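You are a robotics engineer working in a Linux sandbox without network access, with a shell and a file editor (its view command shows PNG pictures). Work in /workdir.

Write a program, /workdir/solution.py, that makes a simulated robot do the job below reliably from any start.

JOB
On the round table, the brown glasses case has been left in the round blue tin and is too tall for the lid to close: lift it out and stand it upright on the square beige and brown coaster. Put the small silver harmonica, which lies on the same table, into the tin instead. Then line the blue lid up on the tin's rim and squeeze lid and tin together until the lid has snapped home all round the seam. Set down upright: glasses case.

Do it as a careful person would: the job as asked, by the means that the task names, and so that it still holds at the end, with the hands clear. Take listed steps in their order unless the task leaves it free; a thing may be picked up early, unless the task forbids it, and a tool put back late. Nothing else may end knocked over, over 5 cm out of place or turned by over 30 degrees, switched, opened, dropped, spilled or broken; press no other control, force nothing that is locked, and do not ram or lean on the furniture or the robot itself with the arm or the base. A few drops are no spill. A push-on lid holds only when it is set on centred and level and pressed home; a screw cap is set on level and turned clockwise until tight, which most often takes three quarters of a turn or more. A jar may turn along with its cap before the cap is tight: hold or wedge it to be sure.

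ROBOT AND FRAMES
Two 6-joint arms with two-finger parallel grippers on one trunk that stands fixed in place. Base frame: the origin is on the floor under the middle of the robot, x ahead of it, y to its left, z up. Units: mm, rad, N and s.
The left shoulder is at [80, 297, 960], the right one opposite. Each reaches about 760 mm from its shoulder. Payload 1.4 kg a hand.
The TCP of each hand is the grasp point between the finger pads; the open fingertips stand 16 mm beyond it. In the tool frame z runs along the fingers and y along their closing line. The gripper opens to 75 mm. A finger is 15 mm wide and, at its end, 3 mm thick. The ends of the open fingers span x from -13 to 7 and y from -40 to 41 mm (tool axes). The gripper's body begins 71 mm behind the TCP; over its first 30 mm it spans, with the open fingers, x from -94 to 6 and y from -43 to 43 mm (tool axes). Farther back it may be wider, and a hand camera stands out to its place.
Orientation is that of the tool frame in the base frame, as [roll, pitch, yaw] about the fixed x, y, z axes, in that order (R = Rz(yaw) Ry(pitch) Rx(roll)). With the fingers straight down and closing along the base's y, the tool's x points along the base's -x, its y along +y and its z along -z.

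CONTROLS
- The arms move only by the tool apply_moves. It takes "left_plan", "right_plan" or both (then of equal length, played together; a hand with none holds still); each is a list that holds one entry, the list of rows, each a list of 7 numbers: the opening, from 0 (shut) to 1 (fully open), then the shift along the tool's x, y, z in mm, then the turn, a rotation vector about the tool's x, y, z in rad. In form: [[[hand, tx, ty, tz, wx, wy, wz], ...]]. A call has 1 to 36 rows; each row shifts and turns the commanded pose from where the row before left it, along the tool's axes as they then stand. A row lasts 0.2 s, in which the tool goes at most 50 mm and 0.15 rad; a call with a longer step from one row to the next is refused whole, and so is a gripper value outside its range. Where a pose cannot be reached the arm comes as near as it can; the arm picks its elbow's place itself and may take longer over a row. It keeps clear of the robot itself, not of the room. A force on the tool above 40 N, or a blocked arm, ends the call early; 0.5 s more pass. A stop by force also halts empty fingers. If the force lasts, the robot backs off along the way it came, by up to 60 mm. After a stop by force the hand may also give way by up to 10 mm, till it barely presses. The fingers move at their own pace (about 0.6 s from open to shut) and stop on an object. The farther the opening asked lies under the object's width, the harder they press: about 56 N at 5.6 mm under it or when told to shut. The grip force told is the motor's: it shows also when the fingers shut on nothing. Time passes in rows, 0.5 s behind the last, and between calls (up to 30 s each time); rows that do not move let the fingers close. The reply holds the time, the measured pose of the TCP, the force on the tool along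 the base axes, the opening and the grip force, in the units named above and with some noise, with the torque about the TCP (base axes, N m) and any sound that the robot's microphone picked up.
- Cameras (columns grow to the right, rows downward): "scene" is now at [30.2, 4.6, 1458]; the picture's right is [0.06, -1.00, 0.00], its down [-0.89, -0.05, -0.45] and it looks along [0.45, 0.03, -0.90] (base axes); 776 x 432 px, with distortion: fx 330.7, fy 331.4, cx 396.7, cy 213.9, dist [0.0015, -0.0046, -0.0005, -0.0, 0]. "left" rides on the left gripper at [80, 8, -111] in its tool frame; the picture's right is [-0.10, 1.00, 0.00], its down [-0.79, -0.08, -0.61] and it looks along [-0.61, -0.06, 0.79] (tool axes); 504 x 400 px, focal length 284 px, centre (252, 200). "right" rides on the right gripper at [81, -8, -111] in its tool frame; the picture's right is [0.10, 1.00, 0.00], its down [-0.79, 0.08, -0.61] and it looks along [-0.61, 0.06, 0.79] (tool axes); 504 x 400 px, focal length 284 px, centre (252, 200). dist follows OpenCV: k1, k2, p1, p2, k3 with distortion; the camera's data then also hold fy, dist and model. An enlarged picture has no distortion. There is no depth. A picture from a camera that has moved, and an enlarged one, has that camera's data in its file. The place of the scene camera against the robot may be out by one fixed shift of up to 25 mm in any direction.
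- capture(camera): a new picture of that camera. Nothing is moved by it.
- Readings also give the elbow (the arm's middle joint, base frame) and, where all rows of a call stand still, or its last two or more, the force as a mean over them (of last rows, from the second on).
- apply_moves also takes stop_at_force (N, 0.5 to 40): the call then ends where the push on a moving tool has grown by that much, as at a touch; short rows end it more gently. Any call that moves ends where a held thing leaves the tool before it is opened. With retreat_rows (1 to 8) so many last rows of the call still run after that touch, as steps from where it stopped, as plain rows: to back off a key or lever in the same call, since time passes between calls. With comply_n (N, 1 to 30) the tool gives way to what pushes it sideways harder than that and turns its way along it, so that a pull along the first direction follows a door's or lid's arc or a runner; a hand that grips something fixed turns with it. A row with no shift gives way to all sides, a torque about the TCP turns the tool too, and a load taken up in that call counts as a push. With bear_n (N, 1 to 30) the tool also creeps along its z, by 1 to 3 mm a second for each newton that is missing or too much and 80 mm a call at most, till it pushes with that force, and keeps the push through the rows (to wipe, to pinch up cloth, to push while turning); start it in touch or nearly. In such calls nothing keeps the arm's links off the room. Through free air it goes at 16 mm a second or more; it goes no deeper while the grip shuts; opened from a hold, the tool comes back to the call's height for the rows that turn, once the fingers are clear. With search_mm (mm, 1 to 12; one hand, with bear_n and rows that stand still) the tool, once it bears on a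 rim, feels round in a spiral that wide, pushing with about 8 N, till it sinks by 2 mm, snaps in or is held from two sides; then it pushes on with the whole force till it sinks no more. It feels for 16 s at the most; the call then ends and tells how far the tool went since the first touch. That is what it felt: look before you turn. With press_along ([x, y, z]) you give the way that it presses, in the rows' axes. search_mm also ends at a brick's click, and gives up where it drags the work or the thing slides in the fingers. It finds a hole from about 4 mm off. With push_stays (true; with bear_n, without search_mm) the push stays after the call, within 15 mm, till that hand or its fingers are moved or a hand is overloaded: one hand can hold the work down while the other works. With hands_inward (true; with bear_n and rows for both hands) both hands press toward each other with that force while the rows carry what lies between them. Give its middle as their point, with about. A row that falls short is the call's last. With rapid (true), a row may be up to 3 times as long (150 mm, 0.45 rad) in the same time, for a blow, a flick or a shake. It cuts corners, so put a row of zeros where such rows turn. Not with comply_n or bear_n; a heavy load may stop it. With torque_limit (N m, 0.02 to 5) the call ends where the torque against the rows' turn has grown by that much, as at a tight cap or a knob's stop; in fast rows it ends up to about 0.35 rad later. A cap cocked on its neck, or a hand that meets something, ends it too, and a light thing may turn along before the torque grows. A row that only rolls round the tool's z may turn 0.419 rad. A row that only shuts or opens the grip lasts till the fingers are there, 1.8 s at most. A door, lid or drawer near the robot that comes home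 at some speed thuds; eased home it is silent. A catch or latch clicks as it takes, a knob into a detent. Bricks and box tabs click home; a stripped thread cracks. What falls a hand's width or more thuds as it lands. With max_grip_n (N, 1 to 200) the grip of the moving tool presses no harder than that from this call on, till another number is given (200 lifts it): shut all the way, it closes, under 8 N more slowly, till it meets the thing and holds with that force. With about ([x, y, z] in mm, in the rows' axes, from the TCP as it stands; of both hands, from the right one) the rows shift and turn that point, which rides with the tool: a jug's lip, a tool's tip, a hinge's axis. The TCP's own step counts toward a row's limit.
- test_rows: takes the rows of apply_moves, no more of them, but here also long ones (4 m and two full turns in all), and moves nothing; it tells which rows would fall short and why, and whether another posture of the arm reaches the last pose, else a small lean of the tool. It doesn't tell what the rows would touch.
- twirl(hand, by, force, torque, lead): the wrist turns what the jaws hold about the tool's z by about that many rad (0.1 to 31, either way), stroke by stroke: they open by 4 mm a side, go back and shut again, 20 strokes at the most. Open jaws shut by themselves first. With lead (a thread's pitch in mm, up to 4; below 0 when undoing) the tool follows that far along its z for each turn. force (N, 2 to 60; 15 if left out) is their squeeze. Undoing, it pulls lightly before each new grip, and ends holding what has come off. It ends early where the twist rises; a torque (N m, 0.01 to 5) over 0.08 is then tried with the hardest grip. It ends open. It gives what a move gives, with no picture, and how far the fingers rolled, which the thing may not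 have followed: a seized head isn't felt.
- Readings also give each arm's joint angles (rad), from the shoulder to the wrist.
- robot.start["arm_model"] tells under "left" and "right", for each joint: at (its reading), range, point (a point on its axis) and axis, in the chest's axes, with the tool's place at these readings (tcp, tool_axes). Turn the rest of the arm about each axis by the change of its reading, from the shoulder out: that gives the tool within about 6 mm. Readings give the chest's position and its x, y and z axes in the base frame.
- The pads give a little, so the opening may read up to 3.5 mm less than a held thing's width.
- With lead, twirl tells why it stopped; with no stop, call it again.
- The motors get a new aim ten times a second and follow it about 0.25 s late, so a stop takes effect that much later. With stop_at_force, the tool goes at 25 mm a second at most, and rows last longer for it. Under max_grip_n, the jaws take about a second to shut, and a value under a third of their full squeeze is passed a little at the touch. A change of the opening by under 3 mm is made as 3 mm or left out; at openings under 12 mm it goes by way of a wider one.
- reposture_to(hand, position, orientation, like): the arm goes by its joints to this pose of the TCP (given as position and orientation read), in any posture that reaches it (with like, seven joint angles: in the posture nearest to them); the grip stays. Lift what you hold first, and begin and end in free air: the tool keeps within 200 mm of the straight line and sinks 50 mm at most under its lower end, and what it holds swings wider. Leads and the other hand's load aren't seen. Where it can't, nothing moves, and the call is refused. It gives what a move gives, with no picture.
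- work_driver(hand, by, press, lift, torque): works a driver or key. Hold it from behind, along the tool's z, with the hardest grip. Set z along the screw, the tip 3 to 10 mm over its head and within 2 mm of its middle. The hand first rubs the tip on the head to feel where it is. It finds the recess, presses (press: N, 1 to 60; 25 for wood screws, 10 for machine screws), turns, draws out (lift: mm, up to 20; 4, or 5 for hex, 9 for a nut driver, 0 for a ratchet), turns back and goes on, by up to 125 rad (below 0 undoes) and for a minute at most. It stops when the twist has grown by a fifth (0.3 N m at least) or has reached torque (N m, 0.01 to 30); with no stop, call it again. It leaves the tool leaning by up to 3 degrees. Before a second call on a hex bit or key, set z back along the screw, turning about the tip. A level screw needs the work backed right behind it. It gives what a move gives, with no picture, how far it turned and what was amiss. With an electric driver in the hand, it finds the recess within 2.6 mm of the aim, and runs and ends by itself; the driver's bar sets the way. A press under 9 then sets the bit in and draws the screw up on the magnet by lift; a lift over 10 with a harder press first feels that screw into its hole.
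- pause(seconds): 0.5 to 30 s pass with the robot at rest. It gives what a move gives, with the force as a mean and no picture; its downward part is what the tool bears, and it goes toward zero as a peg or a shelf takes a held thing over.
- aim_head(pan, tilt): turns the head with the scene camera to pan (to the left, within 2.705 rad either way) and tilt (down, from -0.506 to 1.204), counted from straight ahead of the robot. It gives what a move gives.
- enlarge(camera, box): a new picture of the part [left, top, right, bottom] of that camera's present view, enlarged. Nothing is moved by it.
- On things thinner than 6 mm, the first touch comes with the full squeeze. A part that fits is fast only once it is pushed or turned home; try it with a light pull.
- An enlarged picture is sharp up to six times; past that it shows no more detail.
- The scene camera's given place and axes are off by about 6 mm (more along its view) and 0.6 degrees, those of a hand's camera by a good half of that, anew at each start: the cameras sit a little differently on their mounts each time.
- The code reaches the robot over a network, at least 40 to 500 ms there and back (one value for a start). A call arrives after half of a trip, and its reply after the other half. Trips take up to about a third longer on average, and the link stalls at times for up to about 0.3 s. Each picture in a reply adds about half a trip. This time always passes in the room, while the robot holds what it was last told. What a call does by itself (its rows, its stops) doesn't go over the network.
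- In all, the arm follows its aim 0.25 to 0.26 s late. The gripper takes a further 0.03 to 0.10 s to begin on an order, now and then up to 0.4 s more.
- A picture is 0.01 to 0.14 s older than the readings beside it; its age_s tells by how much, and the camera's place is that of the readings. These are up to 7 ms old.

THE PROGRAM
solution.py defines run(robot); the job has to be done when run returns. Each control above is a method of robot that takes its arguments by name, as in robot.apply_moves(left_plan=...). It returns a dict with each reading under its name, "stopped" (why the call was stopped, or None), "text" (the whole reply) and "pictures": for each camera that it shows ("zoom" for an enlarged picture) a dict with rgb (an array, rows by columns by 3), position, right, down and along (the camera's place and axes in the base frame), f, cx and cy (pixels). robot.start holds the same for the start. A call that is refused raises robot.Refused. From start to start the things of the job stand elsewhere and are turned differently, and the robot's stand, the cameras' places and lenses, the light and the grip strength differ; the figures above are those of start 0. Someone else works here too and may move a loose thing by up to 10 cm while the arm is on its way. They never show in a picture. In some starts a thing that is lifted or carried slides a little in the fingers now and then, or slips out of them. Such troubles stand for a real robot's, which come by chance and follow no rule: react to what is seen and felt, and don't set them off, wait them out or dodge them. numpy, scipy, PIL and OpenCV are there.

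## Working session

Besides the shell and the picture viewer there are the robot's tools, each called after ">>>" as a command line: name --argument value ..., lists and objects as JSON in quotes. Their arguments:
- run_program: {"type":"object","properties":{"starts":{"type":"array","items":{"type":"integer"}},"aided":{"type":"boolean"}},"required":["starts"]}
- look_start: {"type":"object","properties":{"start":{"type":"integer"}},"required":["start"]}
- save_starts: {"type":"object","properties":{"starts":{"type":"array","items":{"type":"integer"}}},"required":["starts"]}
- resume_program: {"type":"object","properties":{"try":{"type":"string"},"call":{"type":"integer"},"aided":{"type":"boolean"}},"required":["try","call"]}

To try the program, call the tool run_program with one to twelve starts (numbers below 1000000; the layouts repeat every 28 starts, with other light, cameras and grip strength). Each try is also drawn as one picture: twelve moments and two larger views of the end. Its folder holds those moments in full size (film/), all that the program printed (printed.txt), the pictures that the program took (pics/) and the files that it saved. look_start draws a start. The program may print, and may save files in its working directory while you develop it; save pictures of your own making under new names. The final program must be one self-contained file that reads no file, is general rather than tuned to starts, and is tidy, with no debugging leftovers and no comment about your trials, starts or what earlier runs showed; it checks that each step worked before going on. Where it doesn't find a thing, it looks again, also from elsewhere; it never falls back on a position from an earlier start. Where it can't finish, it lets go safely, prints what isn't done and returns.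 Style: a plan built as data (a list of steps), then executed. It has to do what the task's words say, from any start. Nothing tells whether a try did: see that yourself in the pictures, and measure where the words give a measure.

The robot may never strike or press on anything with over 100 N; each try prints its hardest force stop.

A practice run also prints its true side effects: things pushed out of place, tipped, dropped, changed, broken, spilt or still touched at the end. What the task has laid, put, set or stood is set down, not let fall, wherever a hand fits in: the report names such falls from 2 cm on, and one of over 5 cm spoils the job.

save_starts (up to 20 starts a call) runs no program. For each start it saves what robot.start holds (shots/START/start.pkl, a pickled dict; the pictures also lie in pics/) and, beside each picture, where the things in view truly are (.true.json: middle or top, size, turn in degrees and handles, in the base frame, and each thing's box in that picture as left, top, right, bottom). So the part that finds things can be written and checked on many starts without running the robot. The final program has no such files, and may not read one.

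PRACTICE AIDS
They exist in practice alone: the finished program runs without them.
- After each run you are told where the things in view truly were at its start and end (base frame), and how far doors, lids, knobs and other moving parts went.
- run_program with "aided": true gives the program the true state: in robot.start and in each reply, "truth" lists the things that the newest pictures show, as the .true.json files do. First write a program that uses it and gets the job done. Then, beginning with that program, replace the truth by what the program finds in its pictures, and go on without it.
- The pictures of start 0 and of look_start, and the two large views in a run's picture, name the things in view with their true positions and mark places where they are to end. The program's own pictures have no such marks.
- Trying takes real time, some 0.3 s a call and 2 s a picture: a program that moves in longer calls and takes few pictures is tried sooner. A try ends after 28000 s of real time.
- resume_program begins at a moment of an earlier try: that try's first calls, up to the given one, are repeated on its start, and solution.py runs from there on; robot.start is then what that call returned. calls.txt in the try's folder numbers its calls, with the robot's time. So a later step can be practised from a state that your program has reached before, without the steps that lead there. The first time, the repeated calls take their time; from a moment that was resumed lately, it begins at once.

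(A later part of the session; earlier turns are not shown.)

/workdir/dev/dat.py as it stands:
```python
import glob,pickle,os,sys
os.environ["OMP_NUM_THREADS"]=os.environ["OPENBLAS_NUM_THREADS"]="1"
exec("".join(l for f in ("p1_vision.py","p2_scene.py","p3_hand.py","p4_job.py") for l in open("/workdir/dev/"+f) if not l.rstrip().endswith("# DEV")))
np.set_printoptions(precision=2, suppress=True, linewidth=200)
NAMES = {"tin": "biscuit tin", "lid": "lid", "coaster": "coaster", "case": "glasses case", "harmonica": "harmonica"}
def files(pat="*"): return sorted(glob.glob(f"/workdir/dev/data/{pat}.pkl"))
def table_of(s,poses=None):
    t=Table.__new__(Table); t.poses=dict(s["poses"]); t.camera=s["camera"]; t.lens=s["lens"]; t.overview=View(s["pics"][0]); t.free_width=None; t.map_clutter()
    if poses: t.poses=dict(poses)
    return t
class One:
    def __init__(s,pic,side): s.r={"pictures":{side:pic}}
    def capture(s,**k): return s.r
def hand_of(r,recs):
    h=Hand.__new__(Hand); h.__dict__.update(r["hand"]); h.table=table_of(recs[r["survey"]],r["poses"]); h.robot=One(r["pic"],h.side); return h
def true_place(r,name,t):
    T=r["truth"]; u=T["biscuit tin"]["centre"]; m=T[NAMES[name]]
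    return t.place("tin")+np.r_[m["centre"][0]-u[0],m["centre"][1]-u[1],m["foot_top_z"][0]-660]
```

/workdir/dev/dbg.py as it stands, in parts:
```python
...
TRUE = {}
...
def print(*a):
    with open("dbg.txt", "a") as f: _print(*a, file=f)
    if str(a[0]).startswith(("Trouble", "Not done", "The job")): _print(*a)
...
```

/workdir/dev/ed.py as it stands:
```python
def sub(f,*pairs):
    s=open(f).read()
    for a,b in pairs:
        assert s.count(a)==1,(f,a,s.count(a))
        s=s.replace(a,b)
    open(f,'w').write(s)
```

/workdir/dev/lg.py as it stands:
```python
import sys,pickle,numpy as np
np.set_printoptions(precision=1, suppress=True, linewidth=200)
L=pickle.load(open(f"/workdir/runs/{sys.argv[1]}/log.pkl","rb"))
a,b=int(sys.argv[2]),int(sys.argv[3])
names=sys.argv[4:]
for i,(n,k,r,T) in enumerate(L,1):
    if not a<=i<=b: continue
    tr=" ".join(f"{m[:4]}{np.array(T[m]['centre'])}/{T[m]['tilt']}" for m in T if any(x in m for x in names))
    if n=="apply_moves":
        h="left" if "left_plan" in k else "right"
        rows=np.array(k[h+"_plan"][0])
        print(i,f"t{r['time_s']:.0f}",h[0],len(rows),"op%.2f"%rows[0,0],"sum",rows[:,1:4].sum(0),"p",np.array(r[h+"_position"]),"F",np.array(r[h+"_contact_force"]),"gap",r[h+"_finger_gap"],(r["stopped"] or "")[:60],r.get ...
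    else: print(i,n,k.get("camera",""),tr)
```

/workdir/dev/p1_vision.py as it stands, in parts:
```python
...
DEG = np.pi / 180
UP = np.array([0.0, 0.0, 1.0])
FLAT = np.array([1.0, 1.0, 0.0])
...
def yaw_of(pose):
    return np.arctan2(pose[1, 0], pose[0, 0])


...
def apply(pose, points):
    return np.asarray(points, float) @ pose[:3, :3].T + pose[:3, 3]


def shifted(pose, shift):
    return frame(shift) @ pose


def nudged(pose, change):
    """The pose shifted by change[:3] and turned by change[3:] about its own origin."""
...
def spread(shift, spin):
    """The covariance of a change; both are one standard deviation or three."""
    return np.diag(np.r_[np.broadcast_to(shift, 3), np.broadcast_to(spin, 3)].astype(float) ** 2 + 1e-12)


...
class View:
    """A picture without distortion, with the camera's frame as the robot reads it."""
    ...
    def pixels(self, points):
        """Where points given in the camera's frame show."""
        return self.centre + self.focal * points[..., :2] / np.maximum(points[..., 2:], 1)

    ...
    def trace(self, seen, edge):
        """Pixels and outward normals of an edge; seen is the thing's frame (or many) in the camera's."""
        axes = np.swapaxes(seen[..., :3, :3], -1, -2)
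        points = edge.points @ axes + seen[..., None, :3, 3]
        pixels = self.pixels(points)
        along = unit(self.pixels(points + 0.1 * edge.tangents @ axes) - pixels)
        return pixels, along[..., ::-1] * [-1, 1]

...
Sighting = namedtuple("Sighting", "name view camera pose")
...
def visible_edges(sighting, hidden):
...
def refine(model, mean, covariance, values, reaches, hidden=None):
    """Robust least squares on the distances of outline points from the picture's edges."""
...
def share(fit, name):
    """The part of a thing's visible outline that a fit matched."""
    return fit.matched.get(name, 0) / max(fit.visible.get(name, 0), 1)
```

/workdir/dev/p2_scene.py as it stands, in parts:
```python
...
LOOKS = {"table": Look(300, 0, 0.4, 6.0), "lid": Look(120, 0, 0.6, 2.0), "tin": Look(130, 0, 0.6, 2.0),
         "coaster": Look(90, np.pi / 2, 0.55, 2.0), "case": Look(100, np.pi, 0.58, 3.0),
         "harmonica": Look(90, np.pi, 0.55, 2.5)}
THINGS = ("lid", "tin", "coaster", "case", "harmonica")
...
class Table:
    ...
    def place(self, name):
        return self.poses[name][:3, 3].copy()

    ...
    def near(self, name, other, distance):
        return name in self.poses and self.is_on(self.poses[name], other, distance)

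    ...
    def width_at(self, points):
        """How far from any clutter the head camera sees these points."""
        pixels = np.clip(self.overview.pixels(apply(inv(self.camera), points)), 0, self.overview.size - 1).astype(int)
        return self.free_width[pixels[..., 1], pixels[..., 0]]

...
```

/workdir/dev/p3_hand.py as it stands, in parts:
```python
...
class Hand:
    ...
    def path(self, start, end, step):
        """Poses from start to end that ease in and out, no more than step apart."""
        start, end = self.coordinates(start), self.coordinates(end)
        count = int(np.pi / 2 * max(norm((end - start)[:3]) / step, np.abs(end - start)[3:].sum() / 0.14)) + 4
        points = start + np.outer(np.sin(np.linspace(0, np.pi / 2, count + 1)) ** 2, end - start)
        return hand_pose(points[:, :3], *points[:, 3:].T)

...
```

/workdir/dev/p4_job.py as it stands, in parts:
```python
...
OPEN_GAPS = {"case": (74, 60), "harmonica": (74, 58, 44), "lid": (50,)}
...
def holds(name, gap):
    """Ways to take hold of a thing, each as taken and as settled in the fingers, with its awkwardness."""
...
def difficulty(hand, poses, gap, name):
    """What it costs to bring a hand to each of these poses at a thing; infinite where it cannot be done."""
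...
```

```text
Trouble: the harmonica is not where it was
Trouble: the harmonica slipped out of the fingers
The job is done.

start 36: the program ran to its end; ended at 319 s after 206 calls; force stops 0; side effects: none; picture: runs/020_start36/film.png
truly, at the start (base frame, mm): glasses case middle [480.0, 230.0, 709.0], turned 90.0 degrees; coaster middle [615.0, 120.0, 662.0], turned 90.0 degrees; harmonica middle [651.0, -31.0, 670.0], turned -152.0 degrees; biscuit tin top [480.0, 230.0, 664.0], turned 90.0 degrees; biscuit tin middle [480.0, 230.0, 702.0], turned 90.0 degrees; lid middle [440.0, 20.0, 677.0], turned 90.0 degrees; controller piano sixth a key middle [270.0, 512.0, 758.0], slid to -0.0 (shut 0.0, open 10.0); controller piano sixth g key middle [245.0, 509.0, 758.0], slid to -0.0 (shut 0.0, open 10.0); controller piano sixth b key middle [295.0, 514.0, 758.0], slid to -0.0 (shut 0.0, open 10.0); controller piano sixth f key middle [220.0, 507.0, 758.0], slid to -0.0 (shut 0.0, open 10.0); controller piano seventh c key middle [314.0, 517.0, 758.0], slid to -0.0 (shut 0.0, open 10.0); controller piano sixth e key middle [201.0, 507.0, 758.0], slid to -0.0 (shut 0.0, open 10.0); controller piano seventh d key middle [340.0, 519.0, 758.0], slid to -0.0 (shut 0.0, open 10.0); controller piano sixth d key middle [175.0, 505.0, 758.0], slid to -0.0 (shut 0.0, open 10.0); controller piano seventh e key middle [365.0, 521.0, 758.0], slid to -0.0 (shut 0.0, open 10.0); controller piano sixth g sharp key middle [255.0, 545.0, 770.0], slid to -0.0 (shut 0.0, open 10.0)
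truly, at the end (base frame, mm): glasses case middle [618.0, 119.0, 710.0], turned -180.0 degrees; coaster middle [615.0, 120.0, 662.0], turned 90.0 degrees; biscuit tin middle [480.0, 230.0, 702.0], turned 90.0 degrees; controller piano sixth g key middle [245.0, 509.0, 758.0], slid to -0.0 (shut 0.0, open 10.0); controller piano sixth f key middle [220.0, 507.0, 758.0], slid to -0.0 (shut 0.0, open 10.0); controller piano sixth a key middle [270.0, 512.0, 758.0], slid to -0.0 (shut 0.0, open 10.0); controller piano sixth e key middle [201.0, 507.0, 758.0], slid to -0.0 (shut 0.0, open 10.0); controller piano sixth f sharp key middle [228.0, 543.0, 770.0], slid to -0.0 (shut 0.0, open 10.0); controller piano sixth g sharp key middle [255.0, 545.0, 770.0], slid to -0.0 (shut 0.0, open 10.0); controller piano sixth b key middle [295.0, 514.0, 758.0], slid to -0.0 (shut 0.0, open 10.0); controller piano sixth a sharp key middle [281.0, 548.0, 770.0], slid to -0.0 (shut 0.0, open 10.0); controller piano sixth d sharp key middle [186.0, 539.0, 770.0], slid to -0.0 (shut 0.0, open 10.0); controller piano sixth d key middle [175.0, 505.0, 758.0], slid to -0.0 (shut 0.0, open 10.0); controller piano seventh c key middle [314.0, 517.0, 758.0], slid to -0.0 (shut 0.0, open 10.0); controller piano seventh c sharp key middle [323.0, 552.0, 770.0], slid to -0.0 (shut 0.0, open 10.0); controller piano seventh d key middle [340.0, 519.0, 758.0], slid to -0.0 (shut 0.0, open 10.0)
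truly, parts that move: controller piano sixth a key slides from 0 (shut) to 10 (open) mm: -0 at the start, -0 to -0 on the way, -0 at the end; controller piano sixth g key slides from 0 (shut) to 10 (open) mm: -0 at the start, -0 to -0 on the way, -0 at the end; controller piano sixth b key slides from 0 (shut) to 10 (open) mm: -0 at the start, -0 to -0 on the way, -0 at the end; controller piano sixth f key slides from 0 (shut) to 10 (open) mm: -0 at the start, -0 to -0 on the way, -0 at the end; controller piano seventh c key slides from 0 (shut) to 10 (open) mm: -0 at the start, -0 to -0 on the way, -0 at the end; controller piano sixth e key slides from 0 (shut) to 10 (open) mm: -0 at the start, -0 to -0 on the way, -0 at the end; controller piano seventh d key slides from 0 (shut) to 10 (open) mm: -0 at the start, -0 to -0 on the way, -0 at the end; controller piano sixth d key slides from 0 (shut) to 10 (open) mm: -0 at the start, -0 to -0 on the way, -0 at the end
Trouble: the lid slipped out of the fingers
Trouble: the lid slipped out of the fingers
Trouble: the lid slipped out of the fingers
Trouble: the lid slipped out of the fingers
The job is done.
```

```bash
cd /workdir/dev; cat > chk.py <<'E'
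import sys,glob,pickle,numpy as np
# final true state + slips/moves, one line a start
for run in sys.argv[1:]:
  for d in sorted(glob.glob(f"/workdir/runs/{int(run):03d}_start*"), key=lambda s:int(s.split('start')[1])):
    L=open(d+"/dbg.txt").read().split("\n")
    t=[l for l in L if l.startswith("   TRUE")]
    costs=[l.split()[4] for l in L if l.startswith("PICK")]
    print(d.split("_")[-1],"costs",",".join(costs),t[-1][t[-1].index("lid"):].replace("  "," ") if t else "", [l for l in L if l.startswith(("The job","Not done"))][-1][:12])
E
python3 chk.py 20; python3 slide.py 20 | grep -v slid; grep -h "case slide" ../runs/020*/dbg.txt | awk '{printf "%s ",$3}'; python3 lg.py 020_start36 108 180 lid | grep -v "capture\|enlarge" | cut -c1-200
```

```text
start24 costs 35,31,0 lid [ 0. 0. 71.] 120/0 coa [ 135. -110.  0.] 90/0 cas [ 136. -110.  5.] 179/0 har [5. 0. 4.] 180/0 The job is d
start25 costs 34,36,7,0 lid [ 0. 0. 71.] 135/0 coa [ 135. -110.  0.] 90/0 cas [ 133. -111.  5.] 91/0 har [ 0. -1. 4.] -180/0 The job is d
start27 costs 92,34,10,0 lid [ 0. 0. 71.] 121/0 coa [ 135. -110.  0.] 90/0 cas [ 136. -111.  5.] 180/0 har [0. 1. 4.] -179/0 The job is d
start28 costs 51,70,19,4,4 lid [ 0. 0. 71.] 104/0 coa [ 135. -110.  0.] 90/0 cas [ 140. -111.  5.] 179/0 har [15. -1. 4.] 180/0 The job is d
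start29 costs 37,35,0 lid [ 0. 0. 71.] 120/0 coa [ 135. -110.  0.] 90/0 cas [ 139. -111.  5.] -180/0 har [-1. 1. 4.] -2/0 The job is d
start30 costs 67,52,35,14,0 lid [ 0. 0. 71.] 136/0 coa [ 135. -110.  0.] 90/0 cas [ 136. -110.  5.] 91/0 har [ 0. -4. 4.] -180/0 The job is d
start31 costs 38,33,16,1 lid [ 0. 0. 71.] 135/0 coa [ 135. -110.  0.] 90/0 cas [ 138. -110.  5.] -180/0 har [-17.  0.  4.] 0/0 The job is d
start32 costs 44,30,33,18,1 lid [ 0. 0. 71.] 135/0 coa [ 135. -110.  0.] 90/0 cas [ 135. -108.  5.] 180/0 har [4. 1. 4.] 1/0 The job is d
start33 costs 179,37,16,1 lid [ 0. 0. 71.] 135/0 coa [ 135. -110.  0.] 90/0 cas [ 137. -109.  5.] 180/0 har [22. 1. 4.] -1/0 The job is d
start34 costs 66,33,30,16,0,0 lid [ 0. 0. 71.] 121/0 coa [ 135. -110.  0.] 90/0 cas [ 136. -111.  5.] -180/0 har [-17.  9.  4.] -29/0 The job is d
start35 costs 50,32,33,13,14,0 lid [ 0. 0. 71.] 120/0 coa [ 135. -110.  0.] 90/0 cas [ 137. -110.  5.] 180/0 har [0. 2. 4.] 179/0 The job is d
start36 costs 62,35,17,2,2,2,2,2 lid [ 0. 0. 71.] 133/0 coa [ 135. -110.  0.] 90/0 cas [ 138. -111.  5.] -180/0 har [5. 0. 4.] -179/0 The job is d
020_start24
020_start25
020_start27
020_start28
    c109(+1) LOST lid at [437.  21. 677.] tilt 0 stopped in row 6 (le
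020_start29
020_start30
    c21 MOVED harm [-51.  23.   0.]
020_start31
020_start32
    c21 MOVED harm [-34. -44.   0.]
020_start33
    c28 MOVED harm [25. -7.  1.]
020_start34
    c55(+1) LOST glas at [426. 213. 709.] tilt 0 stopped in row 7 (le
    c125 HEARD thud
    c125(+1) LOST lid at [390.  17. 677.] tilt 0 stopped in row 9 (le
020_start35
    c21 MOVED harm [-38. -66.   0.]
    c89(+1) LOST harm at [389. -38. 688.] tilt 4 stopped in row 8 (le
020_start36
    c113(+1) LOST lid at [435.  23. 677.] tilt 0 stopped in row 6 (le
    c129(+1) LOST lid at [434.  24. 677.] tilt 0 stopped in row 9 (le
    c146(+1) LOST lid at [427.  28. 677.] tilt 0 stopped in row 6 (le
    c162(+1) LOST lid at [424.  30. 677.] tilt 0 stopped in row 7 (le
-2.8 -3.1 -2.0 -2.2 -2.2 -1.3 -0.9 -1.1 -1.0 -2.7 -1.9 -2.1 -2.5 -4.5 -2.4 2.3 -1.4 -3.2 -2.9 -1.5 -2.1 -0.7 2.3 3.1 2.8 -2.2 -4.1 -1.7 -1.9 -4.7 -1.4 -1.7 -1.9 1.8 0.6 4.5 0.1 0.1 -3.2 -1.8 -1.6 -1.8 -3.0 -1.6 -1.9 -2.1 -0.5 4.0 5.1 0.1 108 t178 l 6 op0.67 sum [  1.3 -14.7  23.9] p [437.2  10.2 726.4] F [-4.   4.   1.4] gap 49.4   lid[440.  20. 677.]/0
110 t180 l 6 op0.67 sum [ 5.9  3.1 28. ] p [437.3  11.2 701.2] F [-5.4  3.6  1.7] gap 49.4   lid[440.  20. 677.]/0
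112 t182 l 2 op0.00 sum [0. 0. 0.] p [437.2  10.6 699. ] F [ 3.6 -1.5  2.1] gap 19.9   lid[440.  20. 677.]/0
113 t184 l 10 op0.00 sum [ -24.4   -4.6 -140.7] p [433.5  13.4 761.1] F [ 0.   0.6 -0.6] gap 0.0 stopped in row 6 (left hand): the held thing left the tool;   lid[435.  23. 677.]/0
114 t186 l 2 op0.33 sum [0. 0. 0.] p [433.4  13.3 761.3] F [-0.6  0.8 -0.6] gap 25.1   lid[435.  23. 677.]/0
115 t191 l 22 op0.33 sum [ 268.8  336.1 -278.8] p [ 248.7  420.2 1020. ] F [-2.4 -2.1 -2.6] gap 25.1   lid[435.  23. 677.]/0
122 t198 l 22 op0.67 sum [-255.9 -340.9  297.7] p [436.2  15.  750. ] F [-5.1  4.3  0.5] gap 49.9   lid[435.  23. 677.]/0
124 t201 l 6 op0.67 sum [ 9.4 -1.5 25.7] p [431.5  15.1 725.5] F [-6.5  4.6  0.9] gap 49.9   lid[435.  23. 677.]/0
126 t204 l 6 op0.67 sum [ 3.  -0.2 26.3] p [431.3  14.3 701.1] F [-1.3  1.9  2.6] gap 49.9   lid[435.  23. 677.]/0
128 t206 l 2 op0.00 sum [0. 0. 0.] p [431.4  13.8 701. ] F [-0.1  0.4  2. ] gap 19.9   lid[435.  24. 677.]/0
129 t209 l 11 op0.00 sum [ -30.2   -6.3 -149. ] p [433.3  12.2 820.7] F [-0.4 -1.1 -0.3] gap 0.0 stopped in row 9 (left hand): the held thing left the tool;   lid[434.  24. 677.]/0
130 t210 l 2 op0.33 sum [0. 0. 0.] p [433.3  12.5 820.8] F [-0.4  1.3 -1.1] gap 25.1   lid[434.  24. 677.]/0
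131 t215 l 21 op0.33 sum [ 267.9  340.2 -223.1] p [ 251.   420.9 1017.9] F [-1.2 -1.8 -2.2] gap 25.1   lid[434.  24. 677.]/0
138 t222 l 22 op0.67 sum [-251.8 -343.1  296.1] p [436.   15.2 752.5] F [-4.2  4.1  1.4] gap 49.9   lid[434.  24. 677.]/0
140 t225 l 6 op0.67 sum [10.6 -1.5 28.3] p [429.3  16.  722.7] F [-8.4  6.9  2.7] gap 49.9   lid[434.  24. 677.]/0
142 t228 l 6 op0.67 sum [-1.3  0.1 22.4] p [432.3  13.5 703. ] F [-3.   2.6  1.2] gap 49.9   lid[434.  24. 677.]/0
143 t229 l 5 op0.67 sum [ 3.2 -0.   3.1] p [429.9  13.1 698.6] F [0.  0.2 1.6] gap 49.9   lid[434.  24. 677.]/0
145 t232 l 2 op0.00 sum [0. 0. 0.] p [430.2  13.5 698.5] F [-1.8  1.4  1.7] gap 19.9   lid[434.  23. 677.]/0
146 t234 l 10 op0.00 sum [ -25.4   -5.6 -140.7] p [429.1  15.  763.2] F [ 0.6 -0.4 -0.5] gap 0.0 stopped in row 6 (left hand): the held thing left the tool;   lid[427.  28. 677.]/0
147 t235 l 2 op0.33 sum [0. 0. 0.] p [428.5  15.4 763.5] F [-1.7  2.2  0.2] gap 25.1   lid[427.  28. 677.]/0
148 t240 l 21 op0.33 sum [ 262.6  333.8 -278.8] p [ 248.9  419.1 1017.4] F [-0.3 -1.4 -0.8] gap 25.1   lid[427.  28. 677.]/0
155 t248 l 21 op0.67 sum [-246.7 -336.4  296.5] p [428.7  20.2 753.4] F [-6.1  5.7  1.7] gap 49.9   lid[427.  28. 677.]/0
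157 t250 l 7 op0.67 sum [10.6 -0.9 28.9] p [422.8  21.5 722.1] F [-5.4  3.7  2. ] gap 49.9   lid[427.  28. 677.]/0
159 t253 l 6 op0.67 sum [ 2.8  0.7 24.2] p [423.7  21.1 698.4] F [0.1 0.1 0.2] gap 49.9   lid[427.  28. 677.]/0
161 t255 l 2 op0.00 sum [0. 0. 0.] p [424.1  20.4 698.2] F [ 1.7 -1.2  1.6] gap 19.8   lid[427.  29. 677.]/0
162 t258 l 10 op0.00 sum [ -28.6   -5.4 -141.9] p [424.1  21.2 792.8] F [0.4 0.6 0.4] gap 0.0 stopped in row 7 (left hand): the held thing left the tool;   lid[424.  30. 677.]/0
163 t259 l 2 op0.33 sum [0. 0. 0.] p [424.1  21.2 792.9] F [-0.3  0.2 -0.8] gap 25.1   lid[424.  30. 677.]/0
164 t264 l 21 op0.33 sum [ 257.4  328.9 -250.2] p [ 247.9  418.3 1018. ] F [-1.3 -1.7 -3. ] gap 25.1   lid[424.  30. 677.]/0
171 t271 l 21 op0.67 sum [-319.3 -256.2  283. ] p [426.3  24.5 752.4] F [-5.4  4.2  0.8] gap 49.9   lid[424.  30. 677.]/0
173 t274 l 7 op0.67 sum [ 3.4 -7.7 31.1] p [418.2  20.7 720.6] F [-3.4  3.9  2. ] gap 49.9   lid[424.  30. 677.]/0
175 t277 l 6 op0.67 sum [ 3.   3.6 24.5] p [421.1  20.3 698.6] F [-4.4  3.9  2.8] gap 49.9   lid[424.  30. 677.]/0
177 t279 l 2 op0.00 sum [0. 0. 0.] p [421.   20.6 697.6] F [-2.4  2.4  2.8] gap 19.9   lid[424.  30. 677.]/0
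178 t282 l 10 op0.00 sum [ -15.1    1.5 -142.2] p [421.5  21.7 821.4] F [ 0.2 -0.8 -3.2] gap 19.9   lid[424.  30. 799.]/0
179 t285 l 14 op0.00 sum [ 91.5 177.7 -18.7] p [462.9 221.5 829.6] F [ 9.8 -1.4 -2.3] gap 19.9   lid[463. 222. 807.]/5
```

```bash
cd /workdir/dev && python3 mkdata.py 19 20 >/dev/null; python3 - <<'E'
import sys,glob,pickle,numpy as np
# all mover events
for d in sorted(glob.glob("/workdir/runs/0[12]*_start*")):
    try: L=pickle.load(open(d+"/log.pkl","rb"))
    except: continue
    prev=None
    for i,(n,k,r,T) in enumerate(L,1):
        if not isinstance(T,dict) or "harmonica" not in T: continue
        h=T["harmonica"]
        if prev and n=="apply_moves" and (k.get("left_plan") or k.get("right_plan"))[0][0][0]>0.5 and np.linalg.norm(np.array(h["centre"])-prev["centre"])>30:
            tin=np.array(T["biscuit tin"]["centre"][:2]); print(d[-14:],i,np.array(prev["centre"][:2])-tin,prev["yaw"],"->",np.array(h["centre"][:2])-tin,h["yaw"],"d",np.round(np.array(h["centre"][:2])-prev["centre"][:2]))
        prev=h
E
python3 - <<'E'
import sys; sys.path.insert(0,"/workdir/dev")
from dat import *
for f in files("020*"):
    r=pickle.load(open(f,"rb"))[0]; print(r["poses"]["table"][:2,3]-r["poses"]["tin"][:2,3],end=" ")
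E
```

```text
uns/013_start2 21 [ 215. -263.] 73.0 -> [ 147. -236.] 75.0 d [-68.  27.]
ns/014_start11 21 [ 208. -286.] 157.0 -> [ 186. -229.] 155.0 d [-22.  57.]
ns/018_start10 21 [ 119. -265.] -70.0 -> [  91. -308.] -73.0 d [-28. -43.]
uns/018_start6 21 [ 141. -227.] -95.0 -> [  82. -299.] -96.0 d [-59. -72.]
ns/019_start16 21 [ 138. -270.] -8.0 -> [ 193. -239.] -9.0 d [55. 31.]
ns/019_start23 23 [ 136. -203.] -158.0 -> [ 151. -254.] -154.0 d [ 15. -51.]
ns/020_start30 21 [ 215. -263.] 73.0 -> [ 164. -240.] 72.0 d [-51.  23.]
ns/020_start32 21 [ 166. -274.] -2.0 -> [ 132. -318.] -2.0 d [-34. -44.]
ns/020_start35 21 [ 165. -247.] 178.0 -> [ 127. -313.] 177.0 d [-38. -66.]
[  77.49 -114.07] [  80.47 -113.43] [  77.97 -115.18] [  77.98 -113.64] [  79.44 -113.64] [  77.56 -113.94] [  79.04 -112.93] [  77.46 -113.94] [  79.67 -112.03] [  77.52 -114.63] [  77.41 -113.4 ] [  76.48 -114.18] 
```

```bash
cd /workdir/dev && cat > v3.py <<'E'
from dat import *
from multiprocessing import Pool
np.set_printoptions(precision=0)
def one(f):
    recs=pickle.load(open(f,"rb")); t=table_of(recs[0]); hands=[]
    for r in recs[1:3]:
        h=hand_of(r,recs); h.table=t; h.error=r["error"]; hands.append(h)
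    rnd=np.random.default_rng(1); p0=t.poses["harmonica"]; out=[]; n=0; costs=[]
    u=np.array(recs[0]["truth"]["biscuit tin"]["centre"][:2])-t.place("tin")[:2]
    for _ in range(300):
        a=rnd.uniform(0,6.28); d=rnd.uniform(50,100); p=shifted(p0,(d*np.cos(a),d*np.sin(a),0))
        pts=apply(p,[(x,y,8) for x in np.linspace(-51,51,7) for y in (-14,14)])
        if norm(pts[:,:2]-t.place("table")[:2],axis=1).max()>255: continue
        if norm(pts[:,:2]-t.place("lid")[:2],axis=1).min()<106: continue
        if np.abs(pts[:,:2]-t.place("coaster")[:2]).max(1).min()<52: continue
        if t.width_at(pts).min()<3: continue
        t.poses["harmonica"]=p; best=np.inf
        for h in hands:
            for gap in OPEN_GAPS["harmonica"]:
                taken,settled,cost=holds("harmonica",gap); rows=np.isfinite(cost)
                best=min(best,(cost[rows]+difficulty(h,p@taken[rows],gap,"harmonica")).min())
        costs.append(best)
        if best>200: out.append(f"{p[:2,3]+u}{best:.0f}")
        if len(costs)>=20: break
    return f[-11:-4],round(yaw_of(p0)/DEG),len(costs),int(np.sum(np.isinf(costs))),out
fs={int(f.split("start")[1][:-4])%28:f for f in files("0*")}
with Pool(2) as p:
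    for o in p.imap(one,[fs[k] for k in sorted(fs)]): print(*o)
E
time python3 v3.py
```

```text
start28 11 20 0 []
start29 32 20 0 []
start30 72 20 0 []
start31 30 20 0 []
start32 -2 20 0 []
start33 60 20 0 []
start34 85 20 0 []
start35 -2 20 0 []
start36 28 20 0 []
_start9 75 20 0 []
start10 110 20 0 []
start11 156 20 0 ['[604.  52.]257', '[605.  42.]244']
start12 94 20 2 ['[675. -49.]inf', '[665.  -9.]255', '[679. -44.]inf', '[657.   7.]228', '[666. -20.]234', '[663. -16.]221']
start13 172 20 0 []
start14 68 20 0 []
start15 75 20 0 []
start16 172 20 0 []
start17 165 20 0 ['[612.  61.]274']
start18 109 20 0 []
start20 0 20 0 []
start22 68 20 0 []
start23 21 20 0 []
start24 163 20 0 []
start25 89 20 0 []
start26 21 20 0 []
start27 130 20 0 ['[592.   5.]263', '[585.  19.]267']
real	0m18.563s
user	0m30.913s
sys	0m1.058s
```

```bash
cd /workdir/dev && cat > v4.py <<'E'
from dat import *
from multiprocessing import Pool
def one(f):
    recs=pickle.load(open(f,"rb")); out=[]
    for r in recs:
        if r["kind"]!="survey": continue
        t=table_of(r); views=[View(p) for p in r["pics"][1:]]
        for name in THINGS:
            if name not in t.poses: out.append((name,"missing",0,f[-15:-4],r["call"])); continue
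            if name=="harmonica" and t.near("lid","tin",20): continue
            pose=t.poses[name]; best=(-1,)
            for v in views:
                c=v.pixels(apply(inv(t.camera),pose[:3,3]+30*UP))
                if norm(c-v.size/2)>30 or abs(v.size[0]/v.focal*norm(pose[:3,3]-t.camera[:3,3])/2/LOOKS[name].reach-1)>0.2: continue
                fit=refine(lambda x:[Sighting(name,v,t.camera,nudged(pose,x))],np.zeros(6),spread(1*FLAT,0),np.zeros(6),(3,3),t.hidden)
                best=max(best,(share(fit,name),fit.matched.get(name,0)))
            where="tin" if name!="tin" and t.near(name,"tin",90) else "lid" if name=="harmonica" and t.near(name,"lid",100) else "coaster" if name=="case" else "covered" if name=="coaster" and t.near("case","coaster",40) or name=="tin" and t.near("lid","tin",20) else "table"
            if best[0]>=0: out.append((name,where,round(best[0],2),f[-15:-4],r["call"],best[1]))
    return out
with Pool(2) as p: R=sum(p.map(one,files(sys.argv[1] if len(sys.argv)>1 else "0*")),[])
for k in sorted({r[:2] for r in R}):
    rows=sorted(r[2:] for r in R if r[:2]==k); print(k,len(rows),"proof",LOOKS[k[0]].proof,"med",rows[len(rows)//2][0],rows[:3])
E
time python3 v4.py
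```

```text
('harmonica', 'missing') 4 proof 0.55 med 0 [(0, '/013_start2', 62), (0, '/013_start2', 83), (0, '014_start11', 74)]
('lid', 'missing') 3 proof 0.6 med 0 [(0, '/013_start2', 62), (0, '/013_start2', 83), (0, '014_start14', 58)]
('tin', 'missing') 1 proof 0.6 med 0 [(0, '014_start11', 74)]
real	0m14.016s
user	0m21.050s
sys	0m2.647s
```

```bash
cd /workdir/dev && python3 - <<'E'
from ed import sub
sub("v4.py",("""if norm(c-v.size/2)>30 or abs(v.size[0]/v.focal*norm(pose[:3,3]-t.camera[:3,3])/2/LOOKS[name].reach-1)>0.2: continue""","""if norm(c-v.size/2)>0.12*v.size[0]: continue"""))
E
python3 v4.py; grep -h "missing \['" ../runs/01[2-9]*/dbg.txt ../runs/020*/dbg.txt | cut -c1-200; grep -n -B6 -A6 "missing \['" ../runs/014_start14/dbg.txt ../runs/014_start11/dbg.txt | cut -c1-220 | head -40
```

```text
('case', 'coaster') 139 proof 0.58 med 0.77 [(0.38, '/013_start2', 202, 18), (0.42, '/013_start2', 193, 20), (0.52, '/013_start2', 184, 25)]
('case', 'tin') 103 proof 0.58 med 1.0 [(0.85, '/013_start2', 62, 41), (0.85, '/013_start2', 83, 41), (0.94, '019_start22', 45, 45)]
('coaster', 'covered') 139 proof 0.55 med 1.0 [(0.8, '020_start25', 137, 24), (0.83, '014_start14', 94, 25), (0.83, '014_start14', 120, 25)]
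('coaster', 'table') 103 proof 0.55 med 1.0 [(0.69, '019_start16', 30, 25), (0.69, '019_start16', 56, 25), (0.7, '/013_start2', 83, 28)]
('harmonica', 'lid') 82 proof 0.55 med 1.0 [(0.58, '020_start33', 47, 21), (0.58, '020_start33', 76, 21), (0.61, '/018_start2', 46, 22)]
('harmonica', 'missing') 4 proof 0.55 med 0 [(0, '/013_start2', 62), (0, '/013_start2', 83), (0, '014_start11', 74)]
('harmonica', 'table') 72 proof 0.55 med 1.0 [(0.92, '020_start30', 30, 33), (0.94, '020_start29', 48, 34), (0.97, '/013_start2', 31, 35)]
('harmonica', 'tin') 46 proof 0.55 med 0.97 [(0.58, '/018_start2', 99, 21), (0.58, '/018_start2', 115, 21), (0.61, '019_start22', 98, 22)]
('lid', 'missing') 3 proof 0.6 med 0 [(0, '/013_start2', 62), (0, '/013_start2', 83), (0, '014_start14', 58)]
('lid', 'table') 201 proof 0.6 med 1.0 [(0.64, '014_start11', 74, 46), (0.97, '/013_start5', 71, 70), (0.97, '/013_start5', 97, 70)]
('lid', 'tin') 38 proof 0.6 med 1.0 [(0.98, '019_start17', 111, 44), (1.0, '/013_start3', 133, 44), (1.0, '/013_start4', 135, 44)]
('tin', 'covered') 38 proof 0.6 med 1.0 [(1.0, '/013_start3', 133, 24), (1.0, '/013_start4', 135, 24), (1.0, '/013_start5', 160, 25)]
('tin', 'missing') 1 proof 0.6 med 0 [(0, '014_start11', 74)]
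('tin', 'table') 203 proof 0.6 med 1.0 [(0.79, '/013_start2', 83, 75), (0.8, '/013_start2', 62, 76), (0.82, '014_start14', 58, 77)]
SURVEY#13 tin [386.  267.5 662.1] coa [ 134.5 -110.6    0. ] -0 cas [0.8 1.2 4. ] 90 missing ['lid', 'harmonica']
SURVEY#17 tin [386.  267.4 662.1] coa [ 134.5 -110.6    0. ] -0 cas [ 1.2 -1.9  4. ] 91 missing ['lid', 'harmonica']
SURVEY#14 tin [0. 0. 0.] lid [333.6  65.  664. ] 0 coa [509.5 164.  664. ] -0 cas [476. 156. 669.] 89 missing ['tin', 'harmonica']
SURVEY#11 tin [373.8 221.7 674.4] coa [ 133.4 -111.6    0. ] -1 cas [0.6 0.9 4. ] 90 missing ['lid', 'harmonica']
../runs/014_start14/dbg.txt-11- look#6 r [519.3 -48.2 694.3  69.   24.9   0.2] err [ -6.8 -19.9   9.4  -2.5   2.    1.7] tab11/14 tin10/12 cas10/12 coa16/16 lid15/15 har35/36
../runs/014_start14/dbg.txt-12-    gripped gap 27.3 grip change [ 1.5  0.  -0.1  0.   0.3  0. ]
../runs/014_start14/dbg.txt-13- look#7 r [307.4  53.4 789.3  19.8  25.8  -2.9] err [ -1.8 -27.9   6.8  -5.    1.    1. ] lid29/34 cas24/29 tab12/14 tin53/53
../runs/014_start14/dbg.txt-14- look#8 r [302.3  59.  769.9  19.8  25.4  -1.4] err [ -1.5 -28.6   6.9  -4.9   0.8   1. ] lid26/30 cas13/16 tab10/12 tin49/49
../runs/014_start14/dbg.txt-15- look#9 r [302.5  59.4 767.7  19.8  25.5  -1.3] err [ -1.3 -28.9   6.9  -4.9   0.8   1. ] lid26/29 cas11/15 tab10/12 tin49/49
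../runs/014_start14/dbg.txt-16- look#10 r [301.8  62.9 729.3  20.1  25.9  -0. ] err [ -0.8 -29.3   5.9  -4.8   0.5   1.1] tab7/10 tin35/36 cas3/12 coa7/7 lid26/26
../runs/014_start14/dbg.txt:17:SURVEY#11 tin [373.8 221.7 674.4] coa [ 133.4 -111.6    0. ] -1 cas [0.6 0.9 4. ] 90 missing ['lid', 'harmonica']
../runs/014_start14/dbg.txt-18-   TRUE tin [380. 230. 660.] lid [ -40. -210.    0.] 90/0 coa [ 135. -110.    0.] 90/0 cas [0. 0. 4.] 90/0 har [ -57. -152.   16.] 20/4
../runs/014_start14/dbg.txt-19- look#12 l [410.9 137.2 917.9 -26.5 -10.6  -1.7] err [ 1.5 -8.7 13.6 -1.   1.8 -5.4] coa36/36 cas36/36 tab27/38 tin38/40
../runs/014_start14/dbg.txt-20- look#13 r [325.8 -14.7 926.7  46.6  -7.7   2.8] err [ -0.1 -20.4  10.7  -2.3   1.6   2. ] tab36/38 tin44/47 cas21/21 coa31/31 lid71/71
../runs/014_start14/dbg.txt-21-Next: stand the glasses case on the coaster
../runs/014_start14/dbg.txt-22-PICK case left cost 23 gap 74.0 [374.3 223.3 736.8 -89.9   5.   -0. ] off [ 0.7 -0.  58.5] goal [0. 0. 5.] 90 strain [306.2   1.3]
../runs/014_start14/dbg.txt-23- look#14 l [376.4 224.9 824.1 -89.9   4.5   2.8] err [ -2.4 -10.6  15.9  -0.1   0.2  -5.7] tab21/25 tin41/44 cas39/48 coa14/14 lid24/30 har11/11
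--
../runs/014_start11/dbg.txt-18-    gripped gap 27.6 grip change [ 1.3  0.  -0.6  0.   0.5  0. ]
../runs/014_start11/dbg.txt-19- look#9 l [319.4 119.9 754.6  -1.1  41.8   1. ] err [-1.   7.5  0.2  0.7  0.8  4.2] tab14/17 lid29/29 cas10/10 coa11/14 tin40/41
../runs/014_start11/dbg.txt-20- look#10 l [316.  119.5 753.2  -0.6  41.6   0.4] err [-0.6  7.3  0.3  0.6  0.7  4.2] tab14/17 lid29/29 cas8/9 coa9/13 tin41/41
../runs/014_start11/dbg.txt-21- look#11 l [316.1 119.2 753.3  -0.6  41.6   0.4] err [-0.1  7.4  0.1  0.7  0.8  4.2] tab14/17 lid29/29 cas6/9 coa9/13 tin41/41
../runs/014_start11/dbg.txt-22- look#12 l [316.2 119.2 753.3  -0.6  41.6   0.4] err [0.1 7.4 0.1 0.7 0.8 4.2] tab13/17 lid29/29 cas5/9 coa10/13 tin41/41
../runs/014_start11/dbg.txt-23- look#13 l [308.7 122.7 718.7  -0.2  41.   -0.1] err [0.9 8.4 1.3 0.4 0.4 4. ] tab11/15 lid32/32 cas3/7 coa5/5 tin23/26
../runs/014_start11/dbg.txt:24:SURVEY#14 tin [0. 0. 0.] lid [333.6  65.  664. ] 0 coa [509.5 164.  664. ] -0 cas [476. 156. 669.] 89 missing ['tin', 'harmonica']
../runs/014_start11/dbg.txt-25-   TRUE tin [380. 280. 660.] lid [ -40. -210.    0.] 90/0 coa [ 135. -110.    0.] 90/0 cas [0. 0. 4.] 90/0 har [ -39. -156.   16.] 179/4
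../runs/014_start11/dbg.txt-26- look#15 l [414.4 158.7 912.7 -19.6  -9.7   1.2] err [-4.1 -0.7  2.6  2.7  0.8  3.7] cas9/48 lid53/53 coa16/16 tab32/38
../runs/014_start11/dbg.txt-27-Next: stand the glasses case on the coaster
../runs/014_start11/dbg.txt-28-PICK case left cost 18 gap 74.0 [476.  156.  727.  -91.2   0.   -0. ] off [ 0.  0. 58.] goal [0. 0. 5.] 90 strain [439.7   1.2]
../runs/014_start11/dbg.txt-29- look#16 l [476.4 158.6 814.9 -90.1   0.3   0.2] err [-7.   4.4  2.6  2.6  2.3  4.6] tab19/23 lid42/42 har33/36 cas0/48 coa25/25 tin19/19
../runs/014_start11/dbg.txt-30-Trouble: the case is not where it was
```

```bash
cd /workdir/dev && python3 - <<'E'
from ed import sub
sub("v4.py",("best=max(best,(share(fit,name),fit.matched.get(name,0)))","""if share(fit,name)>best[0]:
                    best=(share(fit,name),fit.matched.get(name,0)); im=np.ascontiguousarray(v.rgb.copy())
                    for e in visible_edges(Sighting(name,v,t.camera,pose),t.hidden):
                        for a,b in v.trace(inv(t.camera)@pose,e)[0]: cv2.circle(im,(int(a*4),int(b*4)),4,(255,0,0),-1,cv2.LINE_AA,2)"""),
("r[\"call\"],best[1]))","r[\"call\"],best[1],cv2.resize(im,(330,330))))"),
("    recs=pickle.load","    if '013_start2' in f or '014_start11' in f: return []\n    recs=pickle.load"),
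("""rows=sorted(r[2:] for r in R if r[:2]==k); print(k,len(rows),"proof",LOOKS[k[0]].proof,"med",rows[len(rows)//2][0],rows[:3])""",
"""rows=sorted((r[2:] for r in R if r[:2]==k),key=lambda r:r[:3]); rows=list({r[1]:r for r in rows[::-1]}.values())[::-1]; rows.sort(key=lambda r:r[0]); print(k,len(rows),"proof",LOOKS[k[0]].proof,"med",rows[len(rows)//2][0],[r[:3] for r in rows[:4]])
    if k in (("case","coaster"),("harmonica","lid"),("harmonica","tin")): T.append(np.hstack([r[4] for r in rows[:4]]))
cv2.imwrite("/workdir/pics/v.png",np.vstack(T)[:,:,::-1])"""),
("for k in sorted(","T=[]\nfor k in sorted("))
E
python3 v4.py
```

```text
('case', 'coaster') 37 proof 0.58 med 0.75 [(0.65, '/013_start6', 86), (0.65, '019_start22', 98), (0.67, '019_start20', 98), (0.69, '/018_start6', 80)]
('case', 'tin') 38 proof 0.58 med 1.0 [(0.94, '019_start22', 45), (0.94, '020_start30', 30), (0.96, '019_start20', 12), (0.98, '018_start10', 12)]
('coaster', 'covered') 37 proof 0.55 med 1.0 [(0.8, '020_start25', 137), (0.83, '014_start14', 94), (0.83, '018_start11', 50), (0.83, '019_start17', 47)]
('coaster', 'table') 38 proof 0.55 med 1.0 [(0.69, '019_start16', 30), (0.7, '014_start13', 47), (0.71, '019_start18', 47), (0.79, '014_start14', 58)]
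('harmonica', 'lid') 33 proof 0.55 med 1.0 [(0.58, '020_start33', 47), (0.61, '/018_start2', 46), (0.64, '/019_start5', 49), (0.67, '019_start22', 45)]
('harmonica', 'missing') 1 proof 0.55 med 0 [(0, '014_start14', 58)]
('harmonica', 'table') 38 proof 0.55 med 1.0 [(0.92, '020_start30', 30), (0.94, '020_start29', 48), (0.97, '020_start27', 12), (0.97, '018_start11', 12)]
('harmonica', 'tin') 37 proof 0.55 med 0.94 [(0.58, '/018_start2', 99), (0.61, '019_start22', 98), (0.78, '/019_start5', 101), (0.78, '020_start33', 104)]
('lid', 'missing') 1 proof 0.6 med 0 [(0, '014_start14', 58)]
('lid', 'table') 38 proof 0.6 med 1.0 [(0.97, '/013_start5', 71), (0.97, '020_start33', 47), (0.99, '/019_start5', 49), (1.0, '/013_start3', 12)]
('lid', 'tin') 37 proof 0.6 med 1.0 [(0.98, '019_start17', 111), (1.0, '/013_start3', 133), (1.0, '/013_start4', 135), (1.0, '/013_start5', 160)]
('tin', 'covered') 37 proof 0.6 med 1.0 [(1.0, '/013_start3', 133), (1.0, '/013_start4', 135), (1.0, '/013_start5', 160), (1.0, '/013_start6', 149)]
('tin', 'table') 38 proof 0.6 med 1.0 [(0.82, '014_start14', 58), (0.96, '020_start31', 12), (0.96, '019_start16', 56), (0.96, '019_start20', 45)]
```

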